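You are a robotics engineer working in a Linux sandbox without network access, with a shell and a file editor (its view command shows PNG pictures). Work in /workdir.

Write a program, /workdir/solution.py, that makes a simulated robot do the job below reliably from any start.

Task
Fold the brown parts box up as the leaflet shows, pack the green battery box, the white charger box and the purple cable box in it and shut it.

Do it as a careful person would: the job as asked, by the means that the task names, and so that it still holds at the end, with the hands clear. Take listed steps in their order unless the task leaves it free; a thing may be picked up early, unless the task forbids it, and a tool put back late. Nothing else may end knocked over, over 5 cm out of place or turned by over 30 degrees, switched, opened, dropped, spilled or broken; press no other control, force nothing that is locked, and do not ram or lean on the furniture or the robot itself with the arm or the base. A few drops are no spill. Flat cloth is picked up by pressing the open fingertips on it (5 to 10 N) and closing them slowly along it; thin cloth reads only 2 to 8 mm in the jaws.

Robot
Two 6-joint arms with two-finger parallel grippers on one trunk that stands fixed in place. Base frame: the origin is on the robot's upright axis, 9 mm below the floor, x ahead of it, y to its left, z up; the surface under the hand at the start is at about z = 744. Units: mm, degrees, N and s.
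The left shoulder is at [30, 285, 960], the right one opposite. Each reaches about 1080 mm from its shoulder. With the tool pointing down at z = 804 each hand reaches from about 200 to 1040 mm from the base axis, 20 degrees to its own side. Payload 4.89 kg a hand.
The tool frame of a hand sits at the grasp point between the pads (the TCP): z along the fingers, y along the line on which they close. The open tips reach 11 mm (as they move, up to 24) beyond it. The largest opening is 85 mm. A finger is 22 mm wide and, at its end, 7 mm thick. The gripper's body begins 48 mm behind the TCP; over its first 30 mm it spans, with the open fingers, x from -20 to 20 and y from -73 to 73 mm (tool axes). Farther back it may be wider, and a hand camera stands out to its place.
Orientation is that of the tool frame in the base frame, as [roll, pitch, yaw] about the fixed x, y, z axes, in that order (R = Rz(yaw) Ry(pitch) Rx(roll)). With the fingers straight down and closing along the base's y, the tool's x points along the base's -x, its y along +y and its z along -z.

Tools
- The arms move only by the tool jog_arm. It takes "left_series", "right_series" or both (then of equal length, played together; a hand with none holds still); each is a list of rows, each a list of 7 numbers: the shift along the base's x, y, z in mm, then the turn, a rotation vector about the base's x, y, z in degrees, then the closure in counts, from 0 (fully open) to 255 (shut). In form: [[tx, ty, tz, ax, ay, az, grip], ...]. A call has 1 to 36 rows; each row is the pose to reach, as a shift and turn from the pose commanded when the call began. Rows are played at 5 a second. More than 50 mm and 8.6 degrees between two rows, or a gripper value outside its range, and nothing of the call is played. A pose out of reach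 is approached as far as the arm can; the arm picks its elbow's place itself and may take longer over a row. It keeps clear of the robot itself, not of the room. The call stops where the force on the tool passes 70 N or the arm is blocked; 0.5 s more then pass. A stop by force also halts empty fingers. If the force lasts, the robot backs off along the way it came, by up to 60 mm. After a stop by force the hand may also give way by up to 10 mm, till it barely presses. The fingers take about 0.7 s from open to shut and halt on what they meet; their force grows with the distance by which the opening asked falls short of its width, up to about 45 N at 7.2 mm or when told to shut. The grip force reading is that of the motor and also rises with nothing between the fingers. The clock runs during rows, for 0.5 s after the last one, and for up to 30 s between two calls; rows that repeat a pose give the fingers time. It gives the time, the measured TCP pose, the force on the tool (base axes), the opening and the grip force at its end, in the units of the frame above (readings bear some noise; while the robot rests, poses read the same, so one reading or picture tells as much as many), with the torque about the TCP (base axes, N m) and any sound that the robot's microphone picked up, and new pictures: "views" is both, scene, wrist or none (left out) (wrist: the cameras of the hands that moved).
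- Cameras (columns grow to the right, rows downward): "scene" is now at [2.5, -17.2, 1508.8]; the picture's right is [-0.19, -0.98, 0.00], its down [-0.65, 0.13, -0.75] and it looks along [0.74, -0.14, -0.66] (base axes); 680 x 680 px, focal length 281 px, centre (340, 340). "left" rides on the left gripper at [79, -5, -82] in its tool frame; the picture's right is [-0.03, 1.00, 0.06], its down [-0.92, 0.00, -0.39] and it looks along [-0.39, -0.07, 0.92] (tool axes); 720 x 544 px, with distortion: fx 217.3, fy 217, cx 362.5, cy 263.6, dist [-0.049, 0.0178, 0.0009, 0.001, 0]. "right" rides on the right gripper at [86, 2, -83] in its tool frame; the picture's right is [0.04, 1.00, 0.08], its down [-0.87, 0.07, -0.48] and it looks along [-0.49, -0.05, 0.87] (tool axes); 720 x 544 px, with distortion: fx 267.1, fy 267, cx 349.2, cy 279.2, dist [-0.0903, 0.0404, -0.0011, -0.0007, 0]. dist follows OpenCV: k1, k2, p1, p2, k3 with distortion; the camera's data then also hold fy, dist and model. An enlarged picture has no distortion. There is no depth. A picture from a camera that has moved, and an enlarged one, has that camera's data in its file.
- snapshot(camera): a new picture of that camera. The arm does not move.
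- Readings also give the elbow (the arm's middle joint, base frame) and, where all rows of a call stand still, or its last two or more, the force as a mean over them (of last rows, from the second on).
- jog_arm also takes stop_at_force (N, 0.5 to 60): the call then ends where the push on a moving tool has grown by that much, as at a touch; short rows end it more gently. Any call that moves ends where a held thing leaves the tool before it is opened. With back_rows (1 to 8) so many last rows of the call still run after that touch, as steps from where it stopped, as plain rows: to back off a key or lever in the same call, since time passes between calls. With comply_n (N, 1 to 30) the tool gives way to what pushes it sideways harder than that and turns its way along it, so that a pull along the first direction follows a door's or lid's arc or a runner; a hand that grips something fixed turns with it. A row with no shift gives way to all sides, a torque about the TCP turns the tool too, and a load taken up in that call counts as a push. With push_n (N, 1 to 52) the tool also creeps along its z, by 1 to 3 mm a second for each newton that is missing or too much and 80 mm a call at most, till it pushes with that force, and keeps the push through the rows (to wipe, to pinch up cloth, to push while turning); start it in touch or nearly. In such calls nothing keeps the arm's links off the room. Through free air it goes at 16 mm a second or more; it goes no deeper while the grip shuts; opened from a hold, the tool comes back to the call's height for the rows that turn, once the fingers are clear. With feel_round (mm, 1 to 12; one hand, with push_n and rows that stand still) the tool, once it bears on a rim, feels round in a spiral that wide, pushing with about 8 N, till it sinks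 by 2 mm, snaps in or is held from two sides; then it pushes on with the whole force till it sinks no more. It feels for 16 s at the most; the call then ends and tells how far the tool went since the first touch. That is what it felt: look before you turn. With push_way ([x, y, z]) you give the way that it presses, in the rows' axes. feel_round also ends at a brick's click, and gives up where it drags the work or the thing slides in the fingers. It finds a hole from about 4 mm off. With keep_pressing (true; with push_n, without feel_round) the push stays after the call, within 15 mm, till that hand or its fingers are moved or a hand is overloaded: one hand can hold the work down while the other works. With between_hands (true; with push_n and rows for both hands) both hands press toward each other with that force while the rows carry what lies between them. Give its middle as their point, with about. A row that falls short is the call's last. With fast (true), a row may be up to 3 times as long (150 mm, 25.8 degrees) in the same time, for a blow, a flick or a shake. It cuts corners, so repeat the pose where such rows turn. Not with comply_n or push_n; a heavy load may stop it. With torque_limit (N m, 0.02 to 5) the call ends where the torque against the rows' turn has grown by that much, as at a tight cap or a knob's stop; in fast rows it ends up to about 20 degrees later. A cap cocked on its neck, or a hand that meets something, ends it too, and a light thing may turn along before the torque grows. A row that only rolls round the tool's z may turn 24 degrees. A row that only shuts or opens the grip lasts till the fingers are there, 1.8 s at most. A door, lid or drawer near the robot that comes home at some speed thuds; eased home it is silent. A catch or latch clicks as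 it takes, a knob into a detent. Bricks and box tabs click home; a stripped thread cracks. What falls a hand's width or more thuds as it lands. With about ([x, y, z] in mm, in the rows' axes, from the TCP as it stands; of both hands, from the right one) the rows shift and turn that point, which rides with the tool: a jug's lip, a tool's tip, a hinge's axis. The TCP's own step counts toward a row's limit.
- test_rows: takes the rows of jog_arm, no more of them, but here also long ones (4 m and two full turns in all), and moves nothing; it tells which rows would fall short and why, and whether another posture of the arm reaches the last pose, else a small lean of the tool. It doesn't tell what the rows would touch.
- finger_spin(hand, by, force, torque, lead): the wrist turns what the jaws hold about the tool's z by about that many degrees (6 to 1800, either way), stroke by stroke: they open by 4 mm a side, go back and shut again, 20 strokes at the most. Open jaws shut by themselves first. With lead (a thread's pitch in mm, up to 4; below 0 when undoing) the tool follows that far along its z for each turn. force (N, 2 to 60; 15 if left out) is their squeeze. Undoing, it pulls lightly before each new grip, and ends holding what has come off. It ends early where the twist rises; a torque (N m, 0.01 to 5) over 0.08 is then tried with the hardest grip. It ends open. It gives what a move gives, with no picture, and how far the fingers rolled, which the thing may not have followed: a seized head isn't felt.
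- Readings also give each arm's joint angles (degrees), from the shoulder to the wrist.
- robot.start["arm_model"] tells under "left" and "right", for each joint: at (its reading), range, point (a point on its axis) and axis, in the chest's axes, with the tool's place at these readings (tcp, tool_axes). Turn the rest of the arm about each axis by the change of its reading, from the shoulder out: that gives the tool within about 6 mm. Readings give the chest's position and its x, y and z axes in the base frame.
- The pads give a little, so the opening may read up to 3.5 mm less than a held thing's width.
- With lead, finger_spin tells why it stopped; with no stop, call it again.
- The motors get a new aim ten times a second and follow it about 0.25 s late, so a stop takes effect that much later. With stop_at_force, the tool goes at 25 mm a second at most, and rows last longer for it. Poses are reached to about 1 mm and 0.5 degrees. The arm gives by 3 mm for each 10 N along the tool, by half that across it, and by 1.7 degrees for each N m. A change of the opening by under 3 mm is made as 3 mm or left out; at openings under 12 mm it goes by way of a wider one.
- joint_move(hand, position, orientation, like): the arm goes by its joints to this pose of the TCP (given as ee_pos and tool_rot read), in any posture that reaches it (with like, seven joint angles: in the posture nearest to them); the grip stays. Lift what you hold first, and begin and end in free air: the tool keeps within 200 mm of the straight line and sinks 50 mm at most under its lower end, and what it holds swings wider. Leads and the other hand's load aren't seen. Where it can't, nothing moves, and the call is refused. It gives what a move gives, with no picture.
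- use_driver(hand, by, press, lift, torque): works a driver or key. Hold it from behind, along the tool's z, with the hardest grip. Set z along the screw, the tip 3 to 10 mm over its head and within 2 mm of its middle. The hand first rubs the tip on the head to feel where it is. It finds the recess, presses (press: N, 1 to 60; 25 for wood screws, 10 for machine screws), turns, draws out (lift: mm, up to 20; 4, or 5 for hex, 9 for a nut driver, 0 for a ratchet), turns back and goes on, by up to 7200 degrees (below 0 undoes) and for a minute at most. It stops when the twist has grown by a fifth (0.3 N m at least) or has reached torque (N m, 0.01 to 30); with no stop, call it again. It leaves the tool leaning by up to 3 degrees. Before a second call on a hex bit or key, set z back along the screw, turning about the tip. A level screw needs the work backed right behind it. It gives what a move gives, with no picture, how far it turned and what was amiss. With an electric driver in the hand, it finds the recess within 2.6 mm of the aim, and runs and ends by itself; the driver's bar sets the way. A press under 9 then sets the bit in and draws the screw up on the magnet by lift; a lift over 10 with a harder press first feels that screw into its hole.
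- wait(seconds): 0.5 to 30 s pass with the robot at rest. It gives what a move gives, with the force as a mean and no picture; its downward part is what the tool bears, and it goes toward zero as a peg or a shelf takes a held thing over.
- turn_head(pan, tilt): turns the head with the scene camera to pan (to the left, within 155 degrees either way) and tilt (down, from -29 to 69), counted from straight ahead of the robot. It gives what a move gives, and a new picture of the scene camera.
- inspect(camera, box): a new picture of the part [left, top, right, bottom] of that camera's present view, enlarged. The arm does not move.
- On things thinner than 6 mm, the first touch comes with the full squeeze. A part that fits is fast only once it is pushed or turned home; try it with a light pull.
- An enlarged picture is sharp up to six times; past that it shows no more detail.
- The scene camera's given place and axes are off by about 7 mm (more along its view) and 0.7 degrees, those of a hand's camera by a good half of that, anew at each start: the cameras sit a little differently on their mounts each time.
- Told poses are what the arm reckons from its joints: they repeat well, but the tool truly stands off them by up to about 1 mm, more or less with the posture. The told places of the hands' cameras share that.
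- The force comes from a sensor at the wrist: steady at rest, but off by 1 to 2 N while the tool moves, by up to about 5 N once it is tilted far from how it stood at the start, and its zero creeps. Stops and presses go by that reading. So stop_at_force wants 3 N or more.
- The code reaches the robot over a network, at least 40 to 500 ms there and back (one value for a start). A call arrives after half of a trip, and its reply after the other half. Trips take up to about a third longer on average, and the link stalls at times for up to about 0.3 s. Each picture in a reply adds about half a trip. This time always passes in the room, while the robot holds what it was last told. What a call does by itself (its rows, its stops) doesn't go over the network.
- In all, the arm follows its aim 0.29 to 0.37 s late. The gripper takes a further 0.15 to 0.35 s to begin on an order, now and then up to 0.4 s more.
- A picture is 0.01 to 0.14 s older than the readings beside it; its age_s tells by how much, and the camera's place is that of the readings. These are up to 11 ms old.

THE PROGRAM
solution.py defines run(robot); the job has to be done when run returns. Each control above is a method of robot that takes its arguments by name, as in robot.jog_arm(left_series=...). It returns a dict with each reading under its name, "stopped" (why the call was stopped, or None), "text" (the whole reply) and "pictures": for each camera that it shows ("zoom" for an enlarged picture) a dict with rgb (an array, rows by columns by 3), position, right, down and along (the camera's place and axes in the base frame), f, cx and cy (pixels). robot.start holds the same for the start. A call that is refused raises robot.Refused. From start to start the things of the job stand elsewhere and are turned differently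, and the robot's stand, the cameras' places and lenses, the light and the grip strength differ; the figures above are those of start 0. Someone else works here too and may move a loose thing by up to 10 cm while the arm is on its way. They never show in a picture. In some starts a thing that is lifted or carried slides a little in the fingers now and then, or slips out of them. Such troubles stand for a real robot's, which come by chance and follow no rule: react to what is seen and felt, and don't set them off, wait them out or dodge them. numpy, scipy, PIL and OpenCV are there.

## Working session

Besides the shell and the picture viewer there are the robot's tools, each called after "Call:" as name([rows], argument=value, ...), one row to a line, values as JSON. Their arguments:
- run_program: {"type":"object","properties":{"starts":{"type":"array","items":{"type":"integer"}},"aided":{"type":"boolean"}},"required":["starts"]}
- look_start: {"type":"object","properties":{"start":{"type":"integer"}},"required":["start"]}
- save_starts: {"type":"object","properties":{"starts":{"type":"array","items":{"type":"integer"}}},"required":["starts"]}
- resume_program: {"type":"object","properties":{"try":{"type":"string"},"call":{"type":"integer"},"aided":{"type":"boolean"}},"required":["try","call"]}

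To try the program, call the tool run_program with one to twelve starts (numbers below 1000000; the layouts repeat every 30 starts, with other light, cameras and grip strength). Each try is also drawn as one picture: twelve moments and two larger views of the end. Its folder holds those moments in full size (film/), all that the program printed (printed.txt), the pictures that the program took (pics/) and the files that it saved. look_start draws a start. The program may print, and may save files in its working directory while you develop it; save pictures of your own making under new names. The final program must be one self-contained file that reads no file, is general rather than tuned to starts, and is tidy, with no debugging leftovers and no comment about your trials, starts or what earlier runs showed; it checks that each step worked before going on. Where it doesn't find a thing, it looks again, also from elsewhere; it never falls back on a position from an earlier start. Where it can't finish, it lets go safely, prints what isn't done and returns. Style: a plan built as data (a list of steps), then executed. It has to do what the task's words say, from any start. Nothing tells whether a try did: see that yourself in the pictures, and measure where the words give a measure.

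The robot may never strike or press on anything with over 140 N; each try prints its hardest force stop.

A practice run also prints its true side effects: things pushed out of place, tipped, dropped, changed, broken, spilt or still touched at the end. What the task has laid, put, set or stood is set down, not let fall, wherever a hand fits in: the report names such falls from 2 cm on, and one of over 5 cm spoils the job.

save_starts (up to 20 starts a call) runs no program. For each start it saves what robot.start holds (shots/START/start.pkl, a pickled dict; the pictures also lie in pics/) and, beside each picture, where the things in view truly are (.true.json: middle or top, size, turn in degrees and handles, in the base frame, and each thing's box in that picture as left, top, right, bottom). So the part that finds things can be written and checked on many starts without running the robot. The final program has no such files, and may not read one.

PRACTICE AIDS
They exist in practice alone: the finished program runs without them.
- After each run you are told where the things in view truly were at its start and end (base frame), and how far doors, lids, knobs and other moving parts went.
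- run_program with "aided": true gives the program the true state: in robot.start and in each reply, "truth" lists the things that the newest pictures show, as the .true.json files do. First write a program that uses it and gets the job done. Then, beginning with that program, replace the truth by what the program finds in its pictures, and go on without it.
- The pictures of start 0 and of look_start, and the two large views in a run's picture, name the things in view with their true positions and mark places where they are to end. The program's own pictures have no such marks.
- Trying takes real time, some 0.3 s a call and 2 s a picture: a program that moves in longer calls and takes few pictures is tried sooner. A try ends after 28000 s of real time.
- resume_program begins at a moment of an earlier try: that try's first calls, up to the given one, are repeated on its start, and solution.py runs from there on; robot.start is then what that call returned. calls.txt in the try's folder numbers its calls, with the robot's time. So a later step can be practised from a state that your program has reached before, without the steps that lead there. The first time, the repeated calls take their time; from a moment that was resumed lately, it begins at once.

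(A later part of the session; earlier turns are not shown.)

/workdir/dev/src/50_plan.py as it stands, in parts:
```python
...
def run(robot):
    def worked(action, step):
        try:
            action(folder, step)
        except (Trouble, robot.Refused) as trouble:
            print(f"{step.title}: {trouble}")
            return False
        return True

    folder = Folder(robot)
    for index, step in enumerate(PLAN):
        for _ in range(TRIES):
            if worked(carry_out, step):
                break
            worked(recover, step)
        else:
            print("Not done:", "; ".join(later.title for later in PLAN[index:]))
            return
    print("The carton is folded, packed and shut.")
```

Call:
run_program(starts=[62,30,34,38,39,40,41,44], aided=true)

```text
start 62: the program ran to its end; ended at 572 s after 323 calls; force stops 0; side effects: none; picture: runs/032_start62/film.png
truly, at the start (base frame, mm): brown parts box middle [820.0, 93.0, 744.0], turned 153.0 degrees; green battery box middle [1077.0, -462.0, 750.0], turned 130.0 degrees; brown parts box inside top [820.0, 92.0, 745.0], turned 153.0 degrees; white charger box middle [832.0, -312.0, 755.0], turned 4.0 degrees; purple cable box middle [915.0, 361.0, 752.0], turned 51.0 degrees; brown parts box right front ear middle [755.0, 246.0, 744.0], turned to -0.0 degrees (shut 90.0, open 0.0); brown parts box lid flap middle [682.0, -179.0, 744.0], turned to 0.0 degrees (shut 90.0, open 0.0); brown parts box right side middle [707.0, 151.0, 744.0], turned to 0.0 degrees (shut 90.0, open 0.0); alcohol spray bottle middle [877.0, -532.0, 846.0], turned 162.0 degrees; brown parts box inner wall middle [893.0, 238.0, 744.0], turned to -0.0 degrees (shut 90.0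, open 0.0); brown parts box wall top middle [881.0, 213.0, 744.0], turned to -0.0 degrees (shut 90.0, open 0.0); brown parts box front wall middle [868.0, 188.0, 744.0], turned to -0.0 degrees (shut 90.0, open 0.0); brown parts box lid middle [727.0, -92.0, 744.0], turned to -0.0 degrees (shut 90.0, open 0.0); brown parts box left lid wing middle [830.0, -148.0, 744.0], turned to 0.0 degrees (shut 90.0, open 0.0); brown parts box right back ear middle [660.0, 57.0, 744.0], turned to 0.0 degrees (shut 90.0, open 0.0); brown parts box right lid wing middle [620.0, -42.0, 744.0], turned to 0.0 degrees (shut 90.0, open 0.0)
truly, at the end (base frame, mm): brown parts box middle [760.0, 122.0, 744.0], turned -172.0 degrees; green battery box middle [1077.0, -462.0, 750.0], turned 130.0 degrees; brown parts box inside top [760.0, 121.0, 745.0], turned -172.0 degrees; white charger box middle [832.0, -312.0, 755.0], turned 4.0 degrees; purple cable box middle [915.0, 361.0, 752.0], turned 51.0 degrees; brown parts box right lid wing middle [688.0, -73.0, 827.0], turned to 90.2 degrees (shut 90.0, open 0.0); brown parts box lid flap middle [796.0, -136.0, 867.0], turned to 49.7 degrees (shut 90.0, open 0.0); brown parts box lid middle [786.0, -67.0, 808.0], turned to -0.5 degrees (shut 90.0, open 0.0); brown parts box wall top middle [749.0, 199.0, 796.0], turned to 89.3 degrees (shut 90.0, open 0.0); brown parts box front wall middle [749.0, 201.0, 770.0], turned to 89.5 degrees (shut 90.0, open 0.0); brown parts box inner wall middle [750.0, 196.0, 770.0], turned to 89.9 degrees (shut 90.0, open 0.0); brown parts box right back ear middle [698.0, 35.0, 769.0], turned to 89.7 degrees (shut 90.0, open 0.0); brown parts box right side middle [660.0, 108.0, 770.0], turned to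 90.0 degrees (shut 90.0, open 0.0); brown parts box left lid wing middle [880.0, -47.0, 827.0], turned to 93.3 degrees (shut 90.0, open 0.0); brown parts box back wall middle [774.0, 21.0, 757.0], turned to 30.2 degrees (shut 90.0, open 0.0); brown parts box left back ear middle [843.0, 55.0, 770.0], turned to 87.9 degrees (shut 90.0, open 0.0)
truly, parts that move: brown parts box right front ear turns from 90 (shut) to 0 (open) degrees: -0 at the start, -18.3 to 139 on the way, 89.6 at the end; brown parts box lid flap turns from 90 (shut) to 0 (open) degrees: 0 at the start, 0 to 98.5 on the way, 49.7 at the end; brown parts box right side turns from 90 (shut) to 0 (open) degrees: 0 at the start, 0 to 146.3 on the way, 90 at the end; brown parts box inner wall turns from 90 (shut) to 0 (open) degrees: -0 at the start, -0 to 95.3 on the way, 89.9 at the end; brown parts box wall top turns from 90 (shut) to 0 (open) degrees: -0 at the start, -0 to 111.1 on the way, 89.3 at the end; brown parts box front wall turns from 90 (shut) to 0 (open) degrees: -0 at the start, -0 to 94.4 on the way, 89.5 at the end; brown parts box lid turns from 90 (shut) to 0 (open) degrees: -0 at the start, -1.9 to 0.2 on the way, -0.5 at the end; brown parts box left lid wing turns from 90 (shut) to 0 (open) degrees: 0 at the start, 0 to 170.9 on the way, 93.3 at the end

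start 30: the program ran to its end; ended at 604 s after 346 calls; force stops 0; side effects: none; picture: runs/032_start30/film.png
truly, at the start (base frame, mm): brown parts box middle [780.0, -42.0, 745.0], turned -168.0 degrees; green battery box middle [773.0, -472.0, 753.0], turned 139.0 degrees; brown parts box inside top [780.0, -43.0, 746.0], turned -168.0 degrees; white charger box middle [879.0, 243.0, 756.0], turned -28.0 degrees; purple cable box middle [957.0, -369.0, 754.0], turned 86.0 degrees; brown parts box inner wall middle [746.0, 116.0, 745.0], turned to -0.0 degrees (shut 90.0, open 0.0); brown parts box right front ear middle [633.0, 36.0, 745.0], turned to -0.0 degrees (shut 90.0, open 0.0); brown parts box wall top middle [752.0, 89.0, 745.0], turned to -0.0 degrees (shut 90.0, open 0.0); brown parts box front wall middle [758.0, 61.0, 745.0], turned to -0.0 degrees (shut 90.0, open 0.0); brown parts box right lid wing middle [708.0, -274.0, 745.0], turned to 0.0 degrees (shut 90.0, open 0.0); brown parts box right side middle [655.0, -69.0, 745.0], turned to 0.0 degrees (shut 90.0, open 0.0); brown parts box right back ear middle [678.0, -171.0, 745.0], turned to 0.0 degrees (shut 90.0, open 0.0); brown parts box left front ear middle [881.0, 88.0, 745.0], turned to -0.0 degrees (shut 90.0, open 0.0); brown parts box lid middle [823.0, -245.0, 745.0], turned to 0.0 degrees (shut 90.0, open 0.0); brown parts box left side middle [904.0, -16.0, 745.0], turned to 0.0 degrees (shut 90.0, open 0.0); brown parts box lid flap middle [843.0, -341.0, 745.0], turned to 0.0 degrees (shut 90.0, open 0.0)
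truly, at the end (base frame, mm): brown parts box middle [731.0, 195.0, 745.0], turned -176.0 degrees; green battery box middle [773.0, -472.0, 753.0], turned 139.0 degrees; brown parts box inside top [731.0, 194.0, 746.0], turned -176.0 degrees; white charger box middle [917.0, 216.0, 756.0], turned 2.0 degrees; brown parts box right lid wing middle [648.0, 2.0, 826.0], turned to 89.9 degrees (shut 90.0, open 0.0); brown parts box lid flap middle [751.0, -68.0, 864.0], turned to 48.6 degrees (shut 90.0, open 0.0); brown parts box lid middle [746.0, 3.0, 806.0], turned to -0.6 degrees (shut 90.0, open 0.0); brown parts box wall top middle [725.0, 272.0, 797.0], turned to 89.5 degrees (shut 90.0, open 0.0); brown parts box front wall middle [725.0, 274.0, 771.0], turned to 89.5 degrees (shut 90.0, open 0.0); brown parts box inner wall middle [726.0, 269.0, 772.0], turned to 89.7 degrees (shut 90.0, open 0.0); brown parts box right back ear middle [664.0, 112.0, 771.0], turned to 89.8 degrees (shut 90.0, open 0.0); brown parts box right side middle [631.0, 187.0, 771.0], turned to 89.6 degrees (shut 90.0, open 0.0); brown parts box left lid wing middle [843.0, 17.0, 826.0], turned to 89.1 degrees (shut 90.0, open 0.0); brown parts box back wall middle [739.0, 93.0, 758.0], turned to 28.9 degrees (shut 90.0, open 0.0); brown parts box left back ear middle [811.0, 123.0, 771.0], turned to 88.3 degrees (shut 90.0, open 0.0); brown parts box left side middle [832.0, 202.0, 771.0], turned to 89.2 degrees (shut 90.0, open 0.0)
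truly, parts that move: brown parts box inner wall turns from 90 (shut) to 0 (open) degrees: -0 at the start, -0 to 95.4 on the way, 89.7 at the end; brown parts box right front ear turns from 90 (shut) to 0 (open) degrees: -0 at the start, -19.3 to 141.4 on the way, 89.6 at the end; brown parts box wall top turns from 90 (shut) to 0 (open) degrees: -0 at the start, -0 to 114.1 on the way, 89.5 at the end; brown parts box front wall turns from 90 (shut) to 0 (open) degrees: -0 at the start, -0 to 96.9 on the way, 89.5 at the end; brown parts box right lid wing turns from 90 (shut) to 0 (open) degrees: 0 at the start, 0 to 165.8 on the way, 89.9 at the end; brown parts box right side turns from 90 (shut) to 0 (open) degrees: 0 at the start, 0 to 146.8 on the way, 89.6 at the end; brown parts box right back ear turns from 90 (shut) to 0 (open) degrees: 0 at the start, -19.2 to 170.1 on the way, 89.8 at the end; brown parts box left front ear turns from 90 (shut) to 0 (open) degrees: -0 at the start, -24 to 139 on the way, 89.6 at the end

start 34: the program ran to its end; ended at 813 s after 407 calls; force stops 0; side effects: none; picture: runs/032_start34/film.png
truly, at the start (base frame, mm): brown parts box middle [787.0, -104.0, 742.0], turned -145.0 degrees; green battery box middle [820.0, 207.0, 749.0], turned 153.0 degrees; brown parts box inside top [788.0, -105.0, 743.0], turned -145.0 degrees; white charger box middle [710.0, -389.0, 754.0], turned 6.0 degrees; purple cable box middle [746.0, -630.0, 749.0], turned -78.0 degrees; brown parts box inner wall middle [695.0, 29.0, 742.0], turned to -0.0 degrees (shut 90.0, open 0.0); brown parts box wall top middle [711.0, 6.0, 742.0], turned to -0.0 degrees (shut 90.0, open 0.0); brown parts box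 right back ear middle [742.0, -263.0, 742.0], turned to 0.0 degrees (shut 90.0, open 0.0); brown parts box right side middle [682.0, -176.0, 742.0], turned to 0.0 degrees (shut 90.0, open 0.0); brown parts box right front ear middle [622.0, -88.0, 742.0], turned to -0.0 degrees (shut 90.0, open 0.0); brown parts box front wall middle [727.0, -17.0, 742.0], turned to -0.0 degrees (shut 90.0, open 0.0); brown parts box right lid wing middle [810.0, -345.0, 742.0], turned to 0.0 degrees (shut 90.0, open 0.0); brown parts box left front ear middle [831.0, 55.0, 742.0], turned to -0.0 degrees (shut 90.0, open 0.0); brown parts box back wall middle [847.0, -192.0, 742.0], turned to -0.0 degrees (shut 90.0, open 0.0)
truly, at the end (base frame, mm): brown parts box middle [771.0, 93.0, 742.0], turned -179.0 degrees; brown parts box wall top middle [770.0, 170.0, 794.0], turned to 89.3 degrees (shut 90.0, open 0.0); brown parts box front wall middle [770.0, 173.0, 768.0], turned to 89.5 degrees (shut 90.0, open 0.0); brown parts box inner wall middle [770.0, 167.0, 768.0], turned to 89.9 degrees (shut 90.0, open 0.0); brown parts box lid flap middle [770.0, 164.0, 768.0], turned to 86.2 degrees (shut 90.0, open 0.0); brown parts box right side middle [669.0, 92.0, 768.0], turned to 89.4 degrees (shut 90.0, open 0.0); brown parts box right lid wing middle [673.0, 89.0, 771.0], turned to 90.0 degrees (shut 90.0, open 0.0); brown parts box right back ear middle [698.0, 14.0, 768.0], turned to 89.6 degrees (shut 90.0, open 0.0); brown parts box lid middle [771.0, 87.0, 792.0], turned to 93.7 degrees (shut 90.0, open 0.0); brown parts box back wall middle [771.0, 12.0, 768.0], turned to 87.8 degrees (shut 90.0, open 0.0); brown parts box left side middle [872.0, 94.0, 768.0], turned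 to 89.4 degrees (shut 90.0, open 0.0)
truly, parts that move: brown parts box inner wall turns from 90 (shut) to 0 (open) degrees: -0 at the start, -0 to 102.5 on the way, 89.9 at the end; brown parts box wall top turns from 90 (shut) to 0 (open) degrees: -0 at the start, -0 to 114.3 on the way, 89.3 at the end; brown parts box right back ear turns from 90 (shut) to 0 (open) degrees: 0 at the start, -18.8 to 171.8 on the way, 89.6 at the end; brown parts box right side turns from 90 (shut) to 0 (open) degrees: 0 at the start, 0 to 146.6 on the way, 89.4 at the end; brown parts box right front ear turns from 90 (shut) to 0 (open) degrees: -0 at the start, -18.8 to 140.5 on the way, 89.6 at the end; brown parts box front wall turns from 90 (shut) to 0 (open) degrees: -0 at the start, -0 to 95 on the way, 89.5 at the end; brown parts box right lid wing turns from 90 (shut) to 0 (open) degrees: 0 at the start, 0 to 168 on the way, 90 at the end; brown parts box left front ear turns from 90 (shut) to 0 (open) degrees: -0 at the start, -23.2 to 137.9 on the way, 89.6 at the end

start 38: the program ran to its end; ended at 59 s after 34 calls; force stops 0; side effects: none; picture: runs/032_start38/film.png
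truly, at the start (base frame, mm): brown parts box middle [804.0, -107.0, 731.0], turned 158.0 degrees; green battery box middle [800.0, 237.0, 739.0], turned 4.0 degrees; brown parts box inside top [804.0, -108.0, 732.0], turned 158.0 degrees; white charger box middle [841.0, -463.0, 742.0], turned 92.0 degrees; purple cable box middle [891.0, -636.0, 739.0], turned -13.0 degrees; brown parts box right front ear middle [727.0, 40.0, 731.0], turned to -0.0 degrees (shut 90.0, open 0.0); brown parts box right side middle [687.0, -59.0, 731.0], turned to 0.0 degrees (shut 90.0, open 0.0); brown parts box lid flap middle [689.0, -390.0, 731.0], turned to 0.0 degrees (shut 90.0, open 0.0); brown parts box right back ear middle [648.0, -156.0, 731.0], turned to 0.0 degrees (shut 90.0, open 0.0); brown parts box right lid wing middle [616.0, -258.0, 731.0], turned to 0.0 degrees (shut 90.0, open 0.0); brown parts box lid middle [726.0, -299.0, 731.0], turned to -0.0 degrees (shut 90.0, open 0.0); brown parts box front wall middle [844.0, -9.0, 731.0], turned to -0.0 degrees (shut 90.0, open 0.0); brown parts box wall top middle [855.0, 17.0, 731.0], turned to -0.0 degrees (shut 90.0, open 0.0); brown parts box inner wall middle [866.0, 43.0, 731.0], turned to -0.0 degrees (shut 90.0, open 0.0); brown parts box left lid wing middle [834.0, -347.0, 731.0], turned to 0.0 degrees (shut 90.0, open 0.0); brown parts box back wall middle [765.0, -205.0, 731.0], turned to -0.0 degrees (shut 90.0, open 0.0)
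truly, at the end (base frame, mm): brown parts box middle [805.0, -107.0, 731.0], turned 158.0 degrees; green battery box middle [800.0, 237.0, 739.0], turned 4.0 degrees; brown parts box inside top [804.0, -108.0, 732.0], turned 158.0 degrees; white charger box middle [841.0, -463.0, 742.0], turned 92.0 degrees; purple cable box middle [891.0, -636.0, 739.0], turned -13.0 degrees; brown parts box right back ear middle [648.0, -156.0, 731.0], turned to 0.0 degrees (shut 90.0, open 0.0); brown parts box right side middle [687.0, -59.0, 731.0], turned to 0.0 degrees (shut 90.0, open 0.0); brown parts box right lid wing middle [616.0, -258.0, 731.0], turned to -0.0 degrees (shut 90.0, open 0.0); brown parts box back wall middle [765.0, -205.0, 731.0], turned to -0.0 degrees (shut 90.0, open 0.0); brown parts box right front ear middle [727.0, 40.0, 731.0], turned to 0.0 degrees (shut 90.0, open 0.0); brown parts box lid middle [726.0, -299.0, 731.0], turned to -0.0 degrees (shut 90.0, open 0.0); brown parts box front wall middle [844.0, -9.0, 731.0], turned to 0.0 degrees (shut 90.0, open 0.0); brown parts box wall top middle [855.0, 17.0, 731.0], turned to -0.0 degrees (shut 90.0, open 0.0); brown parts box lid flap middle [689.0, -390.0, 731.0], turned to 0.0 degrees (shut 90.0, open 0.0); brown parts box inner wall middle [866.0, 43.0, 731.0], turned to -0.0 degrees (shut 90.0, open 0.0); brown parts box left back ear middle [882.0, -252.0, 731.0], turned to 0.0 degrees (shut 90.0, open 0.0)
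truly, parts that move: brown parts box right front ear turns from 90 (shut) to 0 (open) degrees: -0 at the start, -0 to -0 on the way, 0 at the end; brown parts box right side turns from 90 (shut) to 0 (open) degrees: 0 at the start, 0 to 0 on the way, 0 at the end; brown parts box lid flap turns from 90 (shut) to 0 (open) degrees: 0 at the start, 0 to 0 on the way, 0 at the end; brown parts box right back ear turns from 90 (shut) to 0 (open) degrees: 0 at the start, 0 to 0 on the way, 0 at the end; brown parts box right lid wing turns from 90 (shut) to 0 (open) degrees: 0 at the start, 0 to 0 on the way, -0 at the end; brown parts box lid turns from 90 (shut) to 0 (open) degrees: -0 at the start, -0 to -0 on the way, -0 at the end; brown parts box front wall turns from 90 (shut) to 0 (open) degrees: -0 at the start, -0 to -0 on the way, 0 at the end; brown parts box wall top turns from 90 (shut) to 0 (open) degrees: -0 at the start, -0 to -0 on the way, -0 at the end

start 39: the program ran to its end; ended at 696 s after 387 calls; force stops 0; side effects: none; picture: runs/032_start39/film.png
truly, at the start (base frame, mm): brown parts box middle [846.0, -173.0, 728.0], turned 161.0 degrees; green battery box middle [885.0, 150.0, 736.0], turned -101.0 degrees; brown parts box inside top [846.0, -174.0, 729.0], turned 161.0 degrees; white charger box middle [971.0, -508.0, 740.0], turned -154.0 degrees; purple cable box middle [642.0, -519.0, 737.0], turned 75.0 degrees; brown parts box right lid wing middle [665.0, -333.0, 728.0], turned to 0.0 degrees (shut 90.0, open 0.0); brown parts box lid flap middle [745.0, -461.0, 728.0], turned to 0.0 degrees (shut 90.0, open 0.0); brown parts box lid middle [778.0, -369.0, 728.0], turned to 0.0 degrees (shut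 90.0, open 0.0); brown parts box right back ear middle [692.0, -230.0, 728.0], turned to 0.0 degrees (shut 90.0, open 0.0); brown parts box right front ear middle [762.0, -30.0, 728.0], turned to -0.0 degrees (shut 90.0, open 0.0); brown parts box back wall middle [811.0, -272.0, 728.0], turned to -0.0 degrees (shut 90.0, open 0.0); brown parts box right side middle [726.0, -131.0, 728.0], turned to 0.0 degrees (shut 90.0, open 0.0); brown parts box left lid wing middle [888.0, -411.0, 728.0], turned to 0.0 degrees (shut 90.0, open 0.0)
truly, at the end (base frame, mm): brown parts box wall top middle [729.0, 234.0, 781.0], turned to 88.8 degrees (shut 90.0, open 0.0); brown parts box front wall middle [729.0, 236.0, 755.0], turned to 89.5 degrees (shut 90.0, open 0.0); brown parts box inner wall middle [729.0, 231.0, 755.0], turned to 90.5 degrees (shut 90.0, open 0.0); brown parts box lid flap middle [729.0, 228.0, 754.0], turned to 85.9 degrees (shut 90.0, open 0.0); brown parts box right side middle [631.0, 152.0, 755.0], turned to 89.5 degrees (shut 90.0, open 0.0); brown parts box right lid wing middle [634.0, 150.0, 758.0], turned to 90.0 degrees (shut 90.0, open 0.0); brown parts box right back ear middle [661.0, 76.0, 754.0], turned to 89.6 degrees (shut 90.0, open 0.0); brown parts box lid middle [732.0, 151.0, 778.0], turned to 94.0 degrees (shut 90.0, open 0.0); brown parts box back wall middle [735.0, 76.0, 755.0], turned to 87.8 degrees (shut 90.0, open 0.0); brown parts box left side middle [833.0, 160.0, 755.0], turned to 89.5 degrees (shut 90.0, open 0.0)
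truly, parts that move: brown parts box right lid wing turns from 90 (shut) to 0 (open) degrees: 0 at the start, 0 to 170.2 on the way, 90 at the end; brown parts box lid flap turns from 90 (shut) to 0 (open) degrees: 0 at the start, 0 to 99.8 on the way, 85.9 at the end; brown parts box lid turns from 90 (shut) to 0 (open) degrees: 0 at the start, -2.1 to 94 on the way, 94 at the end; brown parts box right back ear turns from 90 (shut) to 0 (open) degrees: 0 at the start, -20.4 to 168.6 on the way, 89.6 at the end; brown parts box right front ear turns from 90 (shut) to 0 (open) degrees: -0 at the start, -20.4 to 140.2 on the way, 89.6 at the end; brown parts box back wall turns from 90 (shut) to 0 (open) degrees: -0 at the start, -0.1 to 90.5 on the way, 87.8 at the end; brown parts box right side turns from 90 (shut) to 0 (open) degrees: 0 at the start, 0 to 147.3 on the way, 89.5 at the end; brown parts box left lid wing turns from 90 (shut) to 0 (open) degrees: 0 at the start, 0 to 171.7 on the way, 93.4 at the end

start 40: the program ran to its end; ended at 617 s after 329 calls; force stops 0; side effects: none; picture: runs/032_start40/film.png
truly, at the start (base frame, mm): brown parts box middle [764.0, -187.0, 743.0], turned 158.0 degrees; green battery box middle [570.0, -600.0, 751.0], turned 152.0 degrees; brown parts box inside top [763.0, -188.0, 744.0], turned 158.0 degrees; white charger box middle [985.0, -471.0, 755.0], turned 129.0 degrees; purple cable box middle [812.0, 205.0, 750.0], turned 9.0 degrees; brown parts box right front ear middle [686.0, -41.0, 743.0], turned to -0.0 degrees (shut 90.0, open 0.0); brown parts box right side middle [646.0, -139.0, 743.0], turned to 0.0 degrees (shut 90.0, open 0.0); brown parts box right lid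 wing middle [575.0, -339.0, 743.0], turned to 0.0 degrees (shut 90.0, open 0.0); brown parts box inner wall middle [825.0, -37.0, 743.0], turned to -0.0 degrees (shut 90.0, open 0.0); brown parts box lid flap middle [649.0, -470.0, 743.0], turned to 0.0 degrees (shut 90.0, open 0.0); brown parts box wall top middle [814.0, -63.0, 743.0], turned to -0.0 degrees (shut 90.0, open 0.0); brown parts box front wall middle [804.0, -89.0, 743.0], turned to -0.0 degrees (shut 90.0, open 0.0); brown parts box lid middle [685.0, -380.0, 743.0], turned to 0.0 degrees (shut 90.0, open 0.0); brown parts box right back ear middle [607.0, -237.0, 743.0], turned to 0.0 degrees (shut 90.0, open 0.0); brown parts box back wall middle [724.0, -285.0, 743.0], turned to -0.0 degrees (shut 90.0, open 0.0); brown parts box left lid wing middle [793.0, -427.0, 743.0], turned to 0.0 degrees (shut 90.0, open 0.0)
truly, at the end (base frame, mm): brown parts box middle [729.0, 229.0, 743.0], turned 176.0 degrees; green battery box middle [570.0, -600.0, 751.0], turned 152.0 degrees; brown parts box inside top [729.0, 228.0, 744.0], turned 176.0 degrees; white charger box middle [985.0, -471.0, 755.0], turned 129.0 degrees; purple cable box middle [772.0, -576.0, 750.0], turned 83.0 degrees; brown parts box right lid wing middle [618.0, 52.0, 825.0], turned to 90.1 degrees (shut 90.0, open 0.0); brown parts box lid flap middle [710.0, -32.0, 864.0], turned to 50.1 degrees (shut 90.0, open 0.0); brown parts box lid middle [715.0, 38.0, 805.0], turned to -0.5 degrees (shut 90.0, open 0.0); brown parts box wall top middle [735.0, 307.0, 795.0], turned to 89.0 degrees (shut 90.0, open 0.0); brown parts box front wall middle [735.0, 309.0, 769.0], turned to 89.5 degrees (shut 90.0, open 0.0); brown parts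 box inner wall middle [734.0, 304.0, 769.0], turned to 90.2 degrees (shut 90.0, open 0.0); brown parts box right back ear middle [650.0, 158.0, 769.0], turned to 89.9 degrees (shut 90.0, open 0.0); brown parts box right side middle [628.0, 237.0, 769.0], turned to 89.2 degrees (shut 90.0, open 0.0); brown parts box left lid wing middle [813.0, 38.0, 825.0], turned to 90.5 degrees (shut 90.0, open 0.0); brown parts box back wall middle [722.0, 127.0, 756.0], turned to 29.5 degrees (shut 90.0, open 0.0); brown parts box left back ear middle [797.0, 146.0, 769.0], turned to 88.5 degrees (shut 90.0, open 0.0)
truly, parts that move: brown parts box right front ear turns from 90 (shut) to 0 (open) degrees: -0 at the start, -19.5 to 141.5 on the way, 89.6 at the end; brown parts box right side turns from 90 (shut) to 0 (open) degrees: 0 at the start, 0 to 146.9 on the way, 89.2 at the end; brown parts box right lid wing turns from 90 (shut) to 0 (open) degrees: 0 at the start, 0 to 166.6 on the way, 90.1 at the end; brown parts box inner wall turns from 90 (shut) to 0 (open) degrees: -0 at the start, -0 to 106.4 on the way, 90.2 at the end; brown parts box lid flap turns from 90 (shut) to 0 (open) degrees: 0 at the start, 0 to 98.8 on the way, 50.1 at the end; brown parts box wall top turns from 90 (shut) to 0 (open) degrees: -0 at the start, -0 to 115.6 on the way, 89 at the end; brown parts box front wall turns from 90 (shut) to 0 (open) degrees: -0 at the start, -0 to 98.1 on the way, 89.5 at the end; brown parts box lid turns from 90 (shut) to 0 (open) degrees: 0 at the start, -1.9 to 0.7 on the way, -0.5 at the end

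start 41: the program ran to its end; ended at 729 s after 441 calls; force stops 0; side effects: none; picture: runs/032_start41/film.png
truly, at the start (base frame, mm): brown parts box middle [802.0, -36.0, 734.0], turned 160.0 degrees; green battery box middle [863.0, -420.0, 741.0], turned -141.0 degrees; brown parts box inside top [801.0, -37.0, 735.0], turned 160.0 degrees; white charger box middle [1088.0, -295.0, 744.0], turned 147.0 degrees; purple cable box middle [830.0, 254.0, 743.0], turned 48.0 degrees; brown parts box lid flap middle [700.0, -324.0, 734.0], turned to 0.0 degrees (shut 90.0, open 0.0); brown parts box lid middle [732.0, -232.0, 734.0], turned to -0.0 degrees (shut 90.0, open 0.0); brown parts box left lid wing middle [842.0, -275.0, 734.0], turned to 0.0 degrees (shut 90.0, open 0.0); brown parts box right lid wing middle [620.0, -196.0, 734.0], turned to 0.0 degrees (shut 90.0, open 0.0); brown parts box back wall middle [767.0, -136.0, 734.0], turned to -0.0 degrees (shut 90.0, open 0.0); brown parts box left back ear middle [886.0, -178.0, 734.0], turned to 0.0 degrees (shut 90.0, open 0.0); brown parts box right back ear middle [647.0, -93.0, 734.0], turned to 0.0 degrees (shut 90.0, open 0.0); brown parts box right front ear middle [718.0, 106.0, 734.0], turned to -0.0 degrees (shut 90.0, open 0.0); brown parts box right side middle [682.0, 6.0, 734.0], turned to 0.0 degrees (shut 90.0, open 0.0); brown parts box left side middle [922.0, -79.0, 734.0], turned to 0.0 degrees (shut 90.0, open 0.0); alcohol spray bottle middle [782.0, 468.0, 837.0], turned 9.0 degrees
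truly, at the end (base frame, mm): brown parts box wall top middle [731.0, 173.0, 786.0], turned to 88.6 degrees (shut 90.0, open 0.0); brown parts box front wall middle [730.0, 176.0, 760.0], turned to 89.5 degrees (shut 90.0, open 0.0); brown parts box inner wall middle [731.0, 170.0, 761.0], turned to 90.6 degrees (shut 90.0, open 0.0); brown parts box lid flap middle [732.0, 167.0, 761.0], turned to 86.6 degrees (shut 90.0, open 0.0); alcohol spray bottle middle [782.0, 468.0, 837.0], turned 9.0 degrees; brown parts box right lid wing middle [646.0, 80.0, 764.0], turned to 90.3 degrees (shut 90.0, open 0.0); brown parts box right side middle [642.0, 82.0, 760.0], turned to 89.3 degrees (shut 90.0, open 0.0); brown parts box right back ear middle [680.0, 9.0, 760.0], turned to 89.6 degrees (shut 90.0, open 0.0); brown parts box lid middle [743.0, 91.0, 785.0], turned to 93.3 degrees (shut 90.0, open 0.0); brown parts box back wall middle [753.0, 17.0, 760.0], turned to 87.8 degrees (shut 90.0, open 0.0); brown parts box left side middle [842.0, 111.0, 760.0], turned to 89.3 degrees (shut 90.0, open 0.0)
truly, parts that move: brown parts box lid flap turns from 90 (shut) to 0 (open) degrees: 0 at the start, 0 to 101.9 on the way, 86.6 at the end; brown parts box lid turns from 90 (shut) to 0 (open) degrees: -0 at the start, -1.9 to 93.3 on the way, 93.3 at the end; brown parts box left lid wing turns from 90 (shut) to 0 (open) degrees: 0 at the start, 0 to 171.3 on the way, 90.3 at the end; brown parts box right lid wing turns from 90 (shut) to 0 (open) degrees: 0 at the start, 0 to 170.4 on the way, 90.3 at the end; brown parts box back wall turns from 90 (shut) to 0 (open) degrees: -0 at the start, -0.2 to 90.5 on the way, 87.8 at the end; brown parts box left back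 ear turns from 90 (shut) to 0 (open) degrees: 0 at the start, -25.8 to 168.9 on the way, 89.6 at the end; brown parts box right back ear turns from 90 (shut) to 0 (open) degrees: 0 at the start, -24.1 to 170.8 on the way, 89.6 at the end; brown parts box right front ear turns from 90 (shut) to 0 (open) degrees: -0 at the start, -24.2 to 139.7 on the way, 89.6 at the end

start 44: the program ran to its end; ended at 738 s after 385 calls; force stops 0; side effects: none; picture: runs/032_start44/film.png
truly, at the start (base frame, mm): brown parts box middle [780.0, 15.0, 738.0], turned -155.0 degrees; green battery box middle [794.0, -425.0, 746.0], turned -151.0 degrees; brown parts box inside top [780.0, 14.0, 739.0], turned -155.0 degrees; white charger box middle [938.0, -345.0, 749.0], turned 139.0 degrees; purple cable box middle [708.0, 353.0, 747.0], turned -27.0 degrees; brown parts box right front ear middle [620.0, 59.0, 738.0], turned to -0.0 degrees (shut 90.0, open 0.0); brown parts box inner wall middle [712.0, 162.0, 738.0], turned to -0.0 degrees (shut 90.0, open 0.0); brown parts box wall top middle [723.0, 137.0, 738.0], turned to -0.0 degrees (shut 90.0, open 0.0); brown parts box front wall middle [735.0, 111.0, 738.0], turned to -0.0 degrees (shut 90.0, open 0.0); brown parts box right side middle [665.0, -38.0, 738.0], turned to 0.0 degrees (shut 90.0, open 0.0); brown parts box right back ear middle [709.0, -133.0, 738.0], turned to 0.0 degrees (shut 90.0, open 0.0); brown parts box right lid wing middle [762.0, -226.0, 738.0], turned to 0.0 degrees (shut 90.0, open 0.0); brown parts box left front ear middle [850.0, 165.0, 738.0], turned to -0.0 degrees (shut 90.0, open 0.0); brown parts box back wall middle [824.0, -80.0, 738.0], turned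 to -0.0 degrees (shut 90.0, open 0.0); brown parts box lid middle [867.0, -173.0, 738.0], turned to 0.0 degrees (shut 90.0, open 0.0); brown parts box left side middle [895.0, 69.0, 738.0], turned to 0.0 degrees (shut 90.0, open 0.0)
truly, at the end (base frame, mm): brown parts box wall top middle [732.0, 186.0, 790.0], turned to 89.5 degrees (shut 90.0, open 0.0); brown parts box front wall middle [732.0, 188.0, 764.0], turned to 89.5 degrees (shut 90.0, open 0.0); brown parts box inner wall middle [733.0, 183.0, 765.0], turned to 89.7 degrees (shut 90.0, open 0.0); brown parts box lid flap middle [733.0, 180.0, 766.0], turned to 86.9 degrees (shut 90.0, open 0.0); brown parts box right lid wing middle [651.0, 90.0, 769.0], turned to 90.2 degrees (shut 90.0, open 0.0); brown parts box right side middle [646.0, 92.0, 764.0], turned to 89.3 degrees (shut 90.0, open 0.0); brown parts box right back ear middle [688.0, 20.0, 764.0], turned to 89.5 degrees (shut 90.0, open 0.0); brown parts box lid middle [747.0, 104.0, 789.0], turned to 93.0 degrees (shut 90.0, open 0.0); brown parts box back wall middle [760.0, 30.0, 764.0], turned to 87.7 degrees (shut 90.0, open 0.0); brown parts box left side middle [846.0, 128.0, 764.0], turned to 89.3 degrees (shut 90.0, open 0.0); alcohol spray bottle middle [911.0, 506.0, 841.0], turned 161.0 degrees
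truly, parts that move: brown parts box right front ear turns from 90 (shut) to 0 (open) degrees: -0 at the start, -18.8 to 140.6 on the way, 89.6 at the end; brown parts box inner wall turns from 90 (shut) to 0 (open) degrees: -0 at the start, -0 to 97 on the way, 89.7 at the end; brown parts box wall top turns from 90 (shut) to 0 (open) degrees: -0 at the start, -0 to 114 on the way, 89.5 at the end; brown parts box front wall turns from 90 (shut) to 0 (open) degrees: -0 at the start, -0 to 95.1 on the way, 89.5 at the end; brown parts box right side turns from 90 (shut) to 0 (open) degrees: 0 at the start, 0 to 146.6 on the way, 89.3 at the end; brown parts box right back ear turns from 90 (shut) to 0 (open) degrees: 0 at the start, -18.8 to 170.6 on the way, 89.5 at the end; brown parts box right lid wing turns from 90 (shut) to 0 (open) degrees: 0 at the start, 0 to 166.2 on the way, 90.2 at the end; brown parts box left front ear turns from 90 (shut) to 0 (open) degrees: -0 at the start, -22.5 to 136.5 on the way, 89.6 at the end
```

```bash
cd /workdir; dev/logs 032 | sed -E 's/ (nfe|nbe|ffe|fbe)=-[0-9]+//g; s/\[[0-9]+#[0-9]+\] look [0-9]+ a[0-9]+\|//g; s/The carton is folded, packed and shut./DONE/' | cut -c1-1100
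```

```text
== 032_start30 spot 662,161 -88 from 780,-43 282 aside ['purpl', 'white']|[1#13] item 19 purple NONE|item 28 white err 0,3,0,2,0|32 white left 270 0 w56.5 got54.8 14.0N|slide 44 purple|item 53 purple err 4,-7,0,-2,-3|item 53 purple moved -6,-55|[3#87] item 93 purple NONE|[9#160] look 176 a94 err -1,2,0|[13#233] look 247 a94 err -1,2,0|[17#281] look 293 a90 err 0,2,0|[18#293] look 302 a96 err 0,2,0|[19#302] look 316 a94 err -1,2,0|[20#316] slide 319 green|pack the green battery box: no hand gets at the green battery box|slide 329 green|pack the green battery box: no hand gets at the green battery box|slide 339 green|pack the green battery box: no hand gets at the green battery box|Not done: pack the green battery box; pack the white charger box; pack the purple cable box; see that all three lie in the carton; shut the lid with i
== 032_start34 spot 696,44 -92 from 786,-104 304 aside ['green']|[1#13] item 21 green err -1,-3,0,-4,-1|24 green left 180 0 w46.3 got46.8 17.2N|STOP 25 stopped in row 15 (left hand): the held thing left the tool; the commanded pose|clear the way there: it slipped out of the fingers|[10#151] look 167 a89 err 1,2,0|[11#167] look 196 a89 nfe=90!95 ffe=90!95|[16#237] look 249 a99 mv 11,-1,3|[20#286] 294 green left 0 0 w45.9 got46.3 16.7N|[21#306] pack the white charger box: the jaws did not meet the white charger box|item 331 white NONE|item 336 white moved 79,-17|342 white right 450 0 w49.9 got48.1 21.1N|look 346 a96 flap=51!56|[22#354] 363 purple right 180 0 w36.0 got34.8 22.2N|[24#385] look 407 a91 err 1,2,0|[25#407] DONE
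== 032_start38 [0#13] choose a place to work: there is no place at the bench's edge that both hands can work at|choose a place to work: there is no place at the bench's edge that both hands can work at|choose a place to work: there is no place at the bench's edge that both hands can work at|Not done: choose a place to work; clear the way there; slide the blank to the bench's edge; clear the room round it; break the far side's crease; fold
== 032_start39 spot 660,116 -93 from 846,-172 251 aside ['green']|[1#13] 24 green left 0 0 w46.4 got46.4 20.2N|look 36 a63|[3#68] item 74 white err -2,1,-2,6,1|[11#166] look 195 a87 nfe=90!96|[20#292] 300 green left 0 0 w46.5 got46.4 20.4N|[21#312] 321 white right 90 -12 w53.9 got51.6 15.2N|[22#334] 343 purple right 0 12 w39.9 got38.7 20.8N|[25#387] DONE
== 032_start40 spot 655,205 -97 from 764,-187 248 aside ['purpl']|[1#13] item 19 white NONE|31 purple right 0 36 w40.7 got40.7 5.6N|[2#44] look 61 a94 mv 0,-16,0 err -1,2,0|[3#76] item 82 white NONE|[4#89] look 105 a90 err -1,2,0|[7#126] look 142 a91 err 0,2,0|[8#142] look 149 a95 err 0,2,0|[9#149] look 165 a95 err 0,2,1|[10#165] look 170 a92 err 0,3,0|look 181 a95 err 0,2,0|[11#181] look 210 a95 err 1,2,0 wt=74 iw=103 ffe=90!95|[12#210] STOP 216 stopped in row 11 (left hand): the force on the tool changed by as much as was a|look 221 a94 err 0,2,0|[13#221] look 235 a97 err 0,2,0|[16#251] look 262 a97 mv 10,-1,3|[17#268] look 276 a97 err 0,2,0|[18#276] look 285 a100 err 0,2,0|[20#299] slide 302 green|pack the green battery box: no hand gets at the green battery box|slide 312 green|pack the green battery box: no hand gets at the green battery box|slide 322 green|pack the green battery box: no hand gets at the green battery box|Not done: pack the green battery box; pack the white charger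 box; pack the purple cable box; see that all three lie in the carton; shut the lid with i
== 032_start41 spot 675,47 -85 from 801,-36 250 aside ['purpl']|[1#13] 25 purple left 0 -12 w39.1 got38.4 11.0N|[4#74] look 90 a85 fs=11!4|[11#174] look 205 a85 iw=42!98 nfe=78!88 ffe=78!95|roll the inner wall over the ears: the front wall stands at 48 degrees|look 216 a84 iw=42!103|[16#280] look 292 a96 err -2,0,0|[17#298] look 306 a95 err -1,2,0|[18#306] look 315 a96 err -1,2,0|[19#315] look 329 a92 err 0,2,0|[20#329] 338 green right 0 0 w54.4 got54.0 18.6N|[21#350] slide 353 white|item 362 white NONE|item 367 white moved -175,1|377 white right 90 0 w54.5 got54.4 3.7N|[22#389] 398 purple left 180 0 w39.1 got38.4 10.8N|look 410 a90 err 0,2,0|[24#419] look 441 a95 err 0,2,0 nbe=90!84 fbe=90!84|[25#441] DONE
== 032_start44 spot 681,59 -85 from 779,15 295 aside []|[1#13] item 19 white err 3,-5,8,1,-2|[3#50] item 56 white err 3,-5,7,3,-6|[6#86] look 93 a92 err 2,1,0|[9#116] look 132 a94 err 1,2,1|[11#148] look 177 a96 ffe=90!96|[12#177] look 188 a93 err 1,2,0|[17#236] look 240 a97 err 2,0,1|look 244 a99 err 2,1,1|look 248 a98 err 2,0,1|fold the flap: the carton does not slide back to the bench's edge|[18#270] look 279 a96 err 2,1,0|[20#293] 301 green right 0 0 w46.8 got46.7 17.3N|[21#313] 321 white right 90 0 w50.0 got50.0 5.6N|[22#333] 342 purple left 180 0 w38.4 got37.6 12.0N|look 354 a94 err 1,2,0|[24#363] look 385 a96 err 2,1,0 nbe=90!82 fbe=90!84|[25#385] DONE
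== 032_start62 item 7 green NONE|item 7 green err 0,3,3,-2,-8|item 10 green NONE|item 10 green err 0,3,3,-2,-8|spot 691,85 -86 from 819,94 243 aside []|[1#13] item 19 green NONE|[3#55] item 61 green NONE|[5#84] look 98 a87 err 2,0,0|[7#105] look 121 a96 err 2,-1,1|[11#160] look 189 a94 ffe=90!95|[17#248] look 252 a93 err -2,0,0|[20#287] slide 290 green|NOTE 291 the right forearm leant on something, up to 23 N|STOP 291 stopped in row 16 (right hand): the arm was blocked (forearm on something outsid|pack the green battery box: a move of the right hand fell short: stopped in row 16 (right hand): the arm was blocked (forearm on something outside); t|NOTE 292 the right forearm leant on something, up to 7 N|slide 302 green|NOTE 303 the right forearm leant on something, up to 22 N|STOP 303 stopped in row 16 (right hand): the arm was blocked (forearm on something outsid|pack the green battery box: a move of the right hand fell short: stopped in row 16 (right hand): the arm was blocked (forearm on something outside); t|NOTE 304 the right forearm leant on something, up to 6 N|slide 314 green|N
```

```bash
cd /workdir && wc -l dev/src/*.py && ls
```

```text
  318 dev/src/10_base.py
  138 dev/src/20_carton.py
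  136 dev/src/30_cameras.py
  148 dev/src/32_fitting.py
  122 dev/src/34_room.py
  101 dev/src/36_goods.py
  130 dev/src/40_worker.py
  259 dev/src/42_packing.py
  405 dev/src/44_folding.py
  110 dev/src/50_plan.py
 1867 total
dev
pics
runs
shots
solution.py
start0
```

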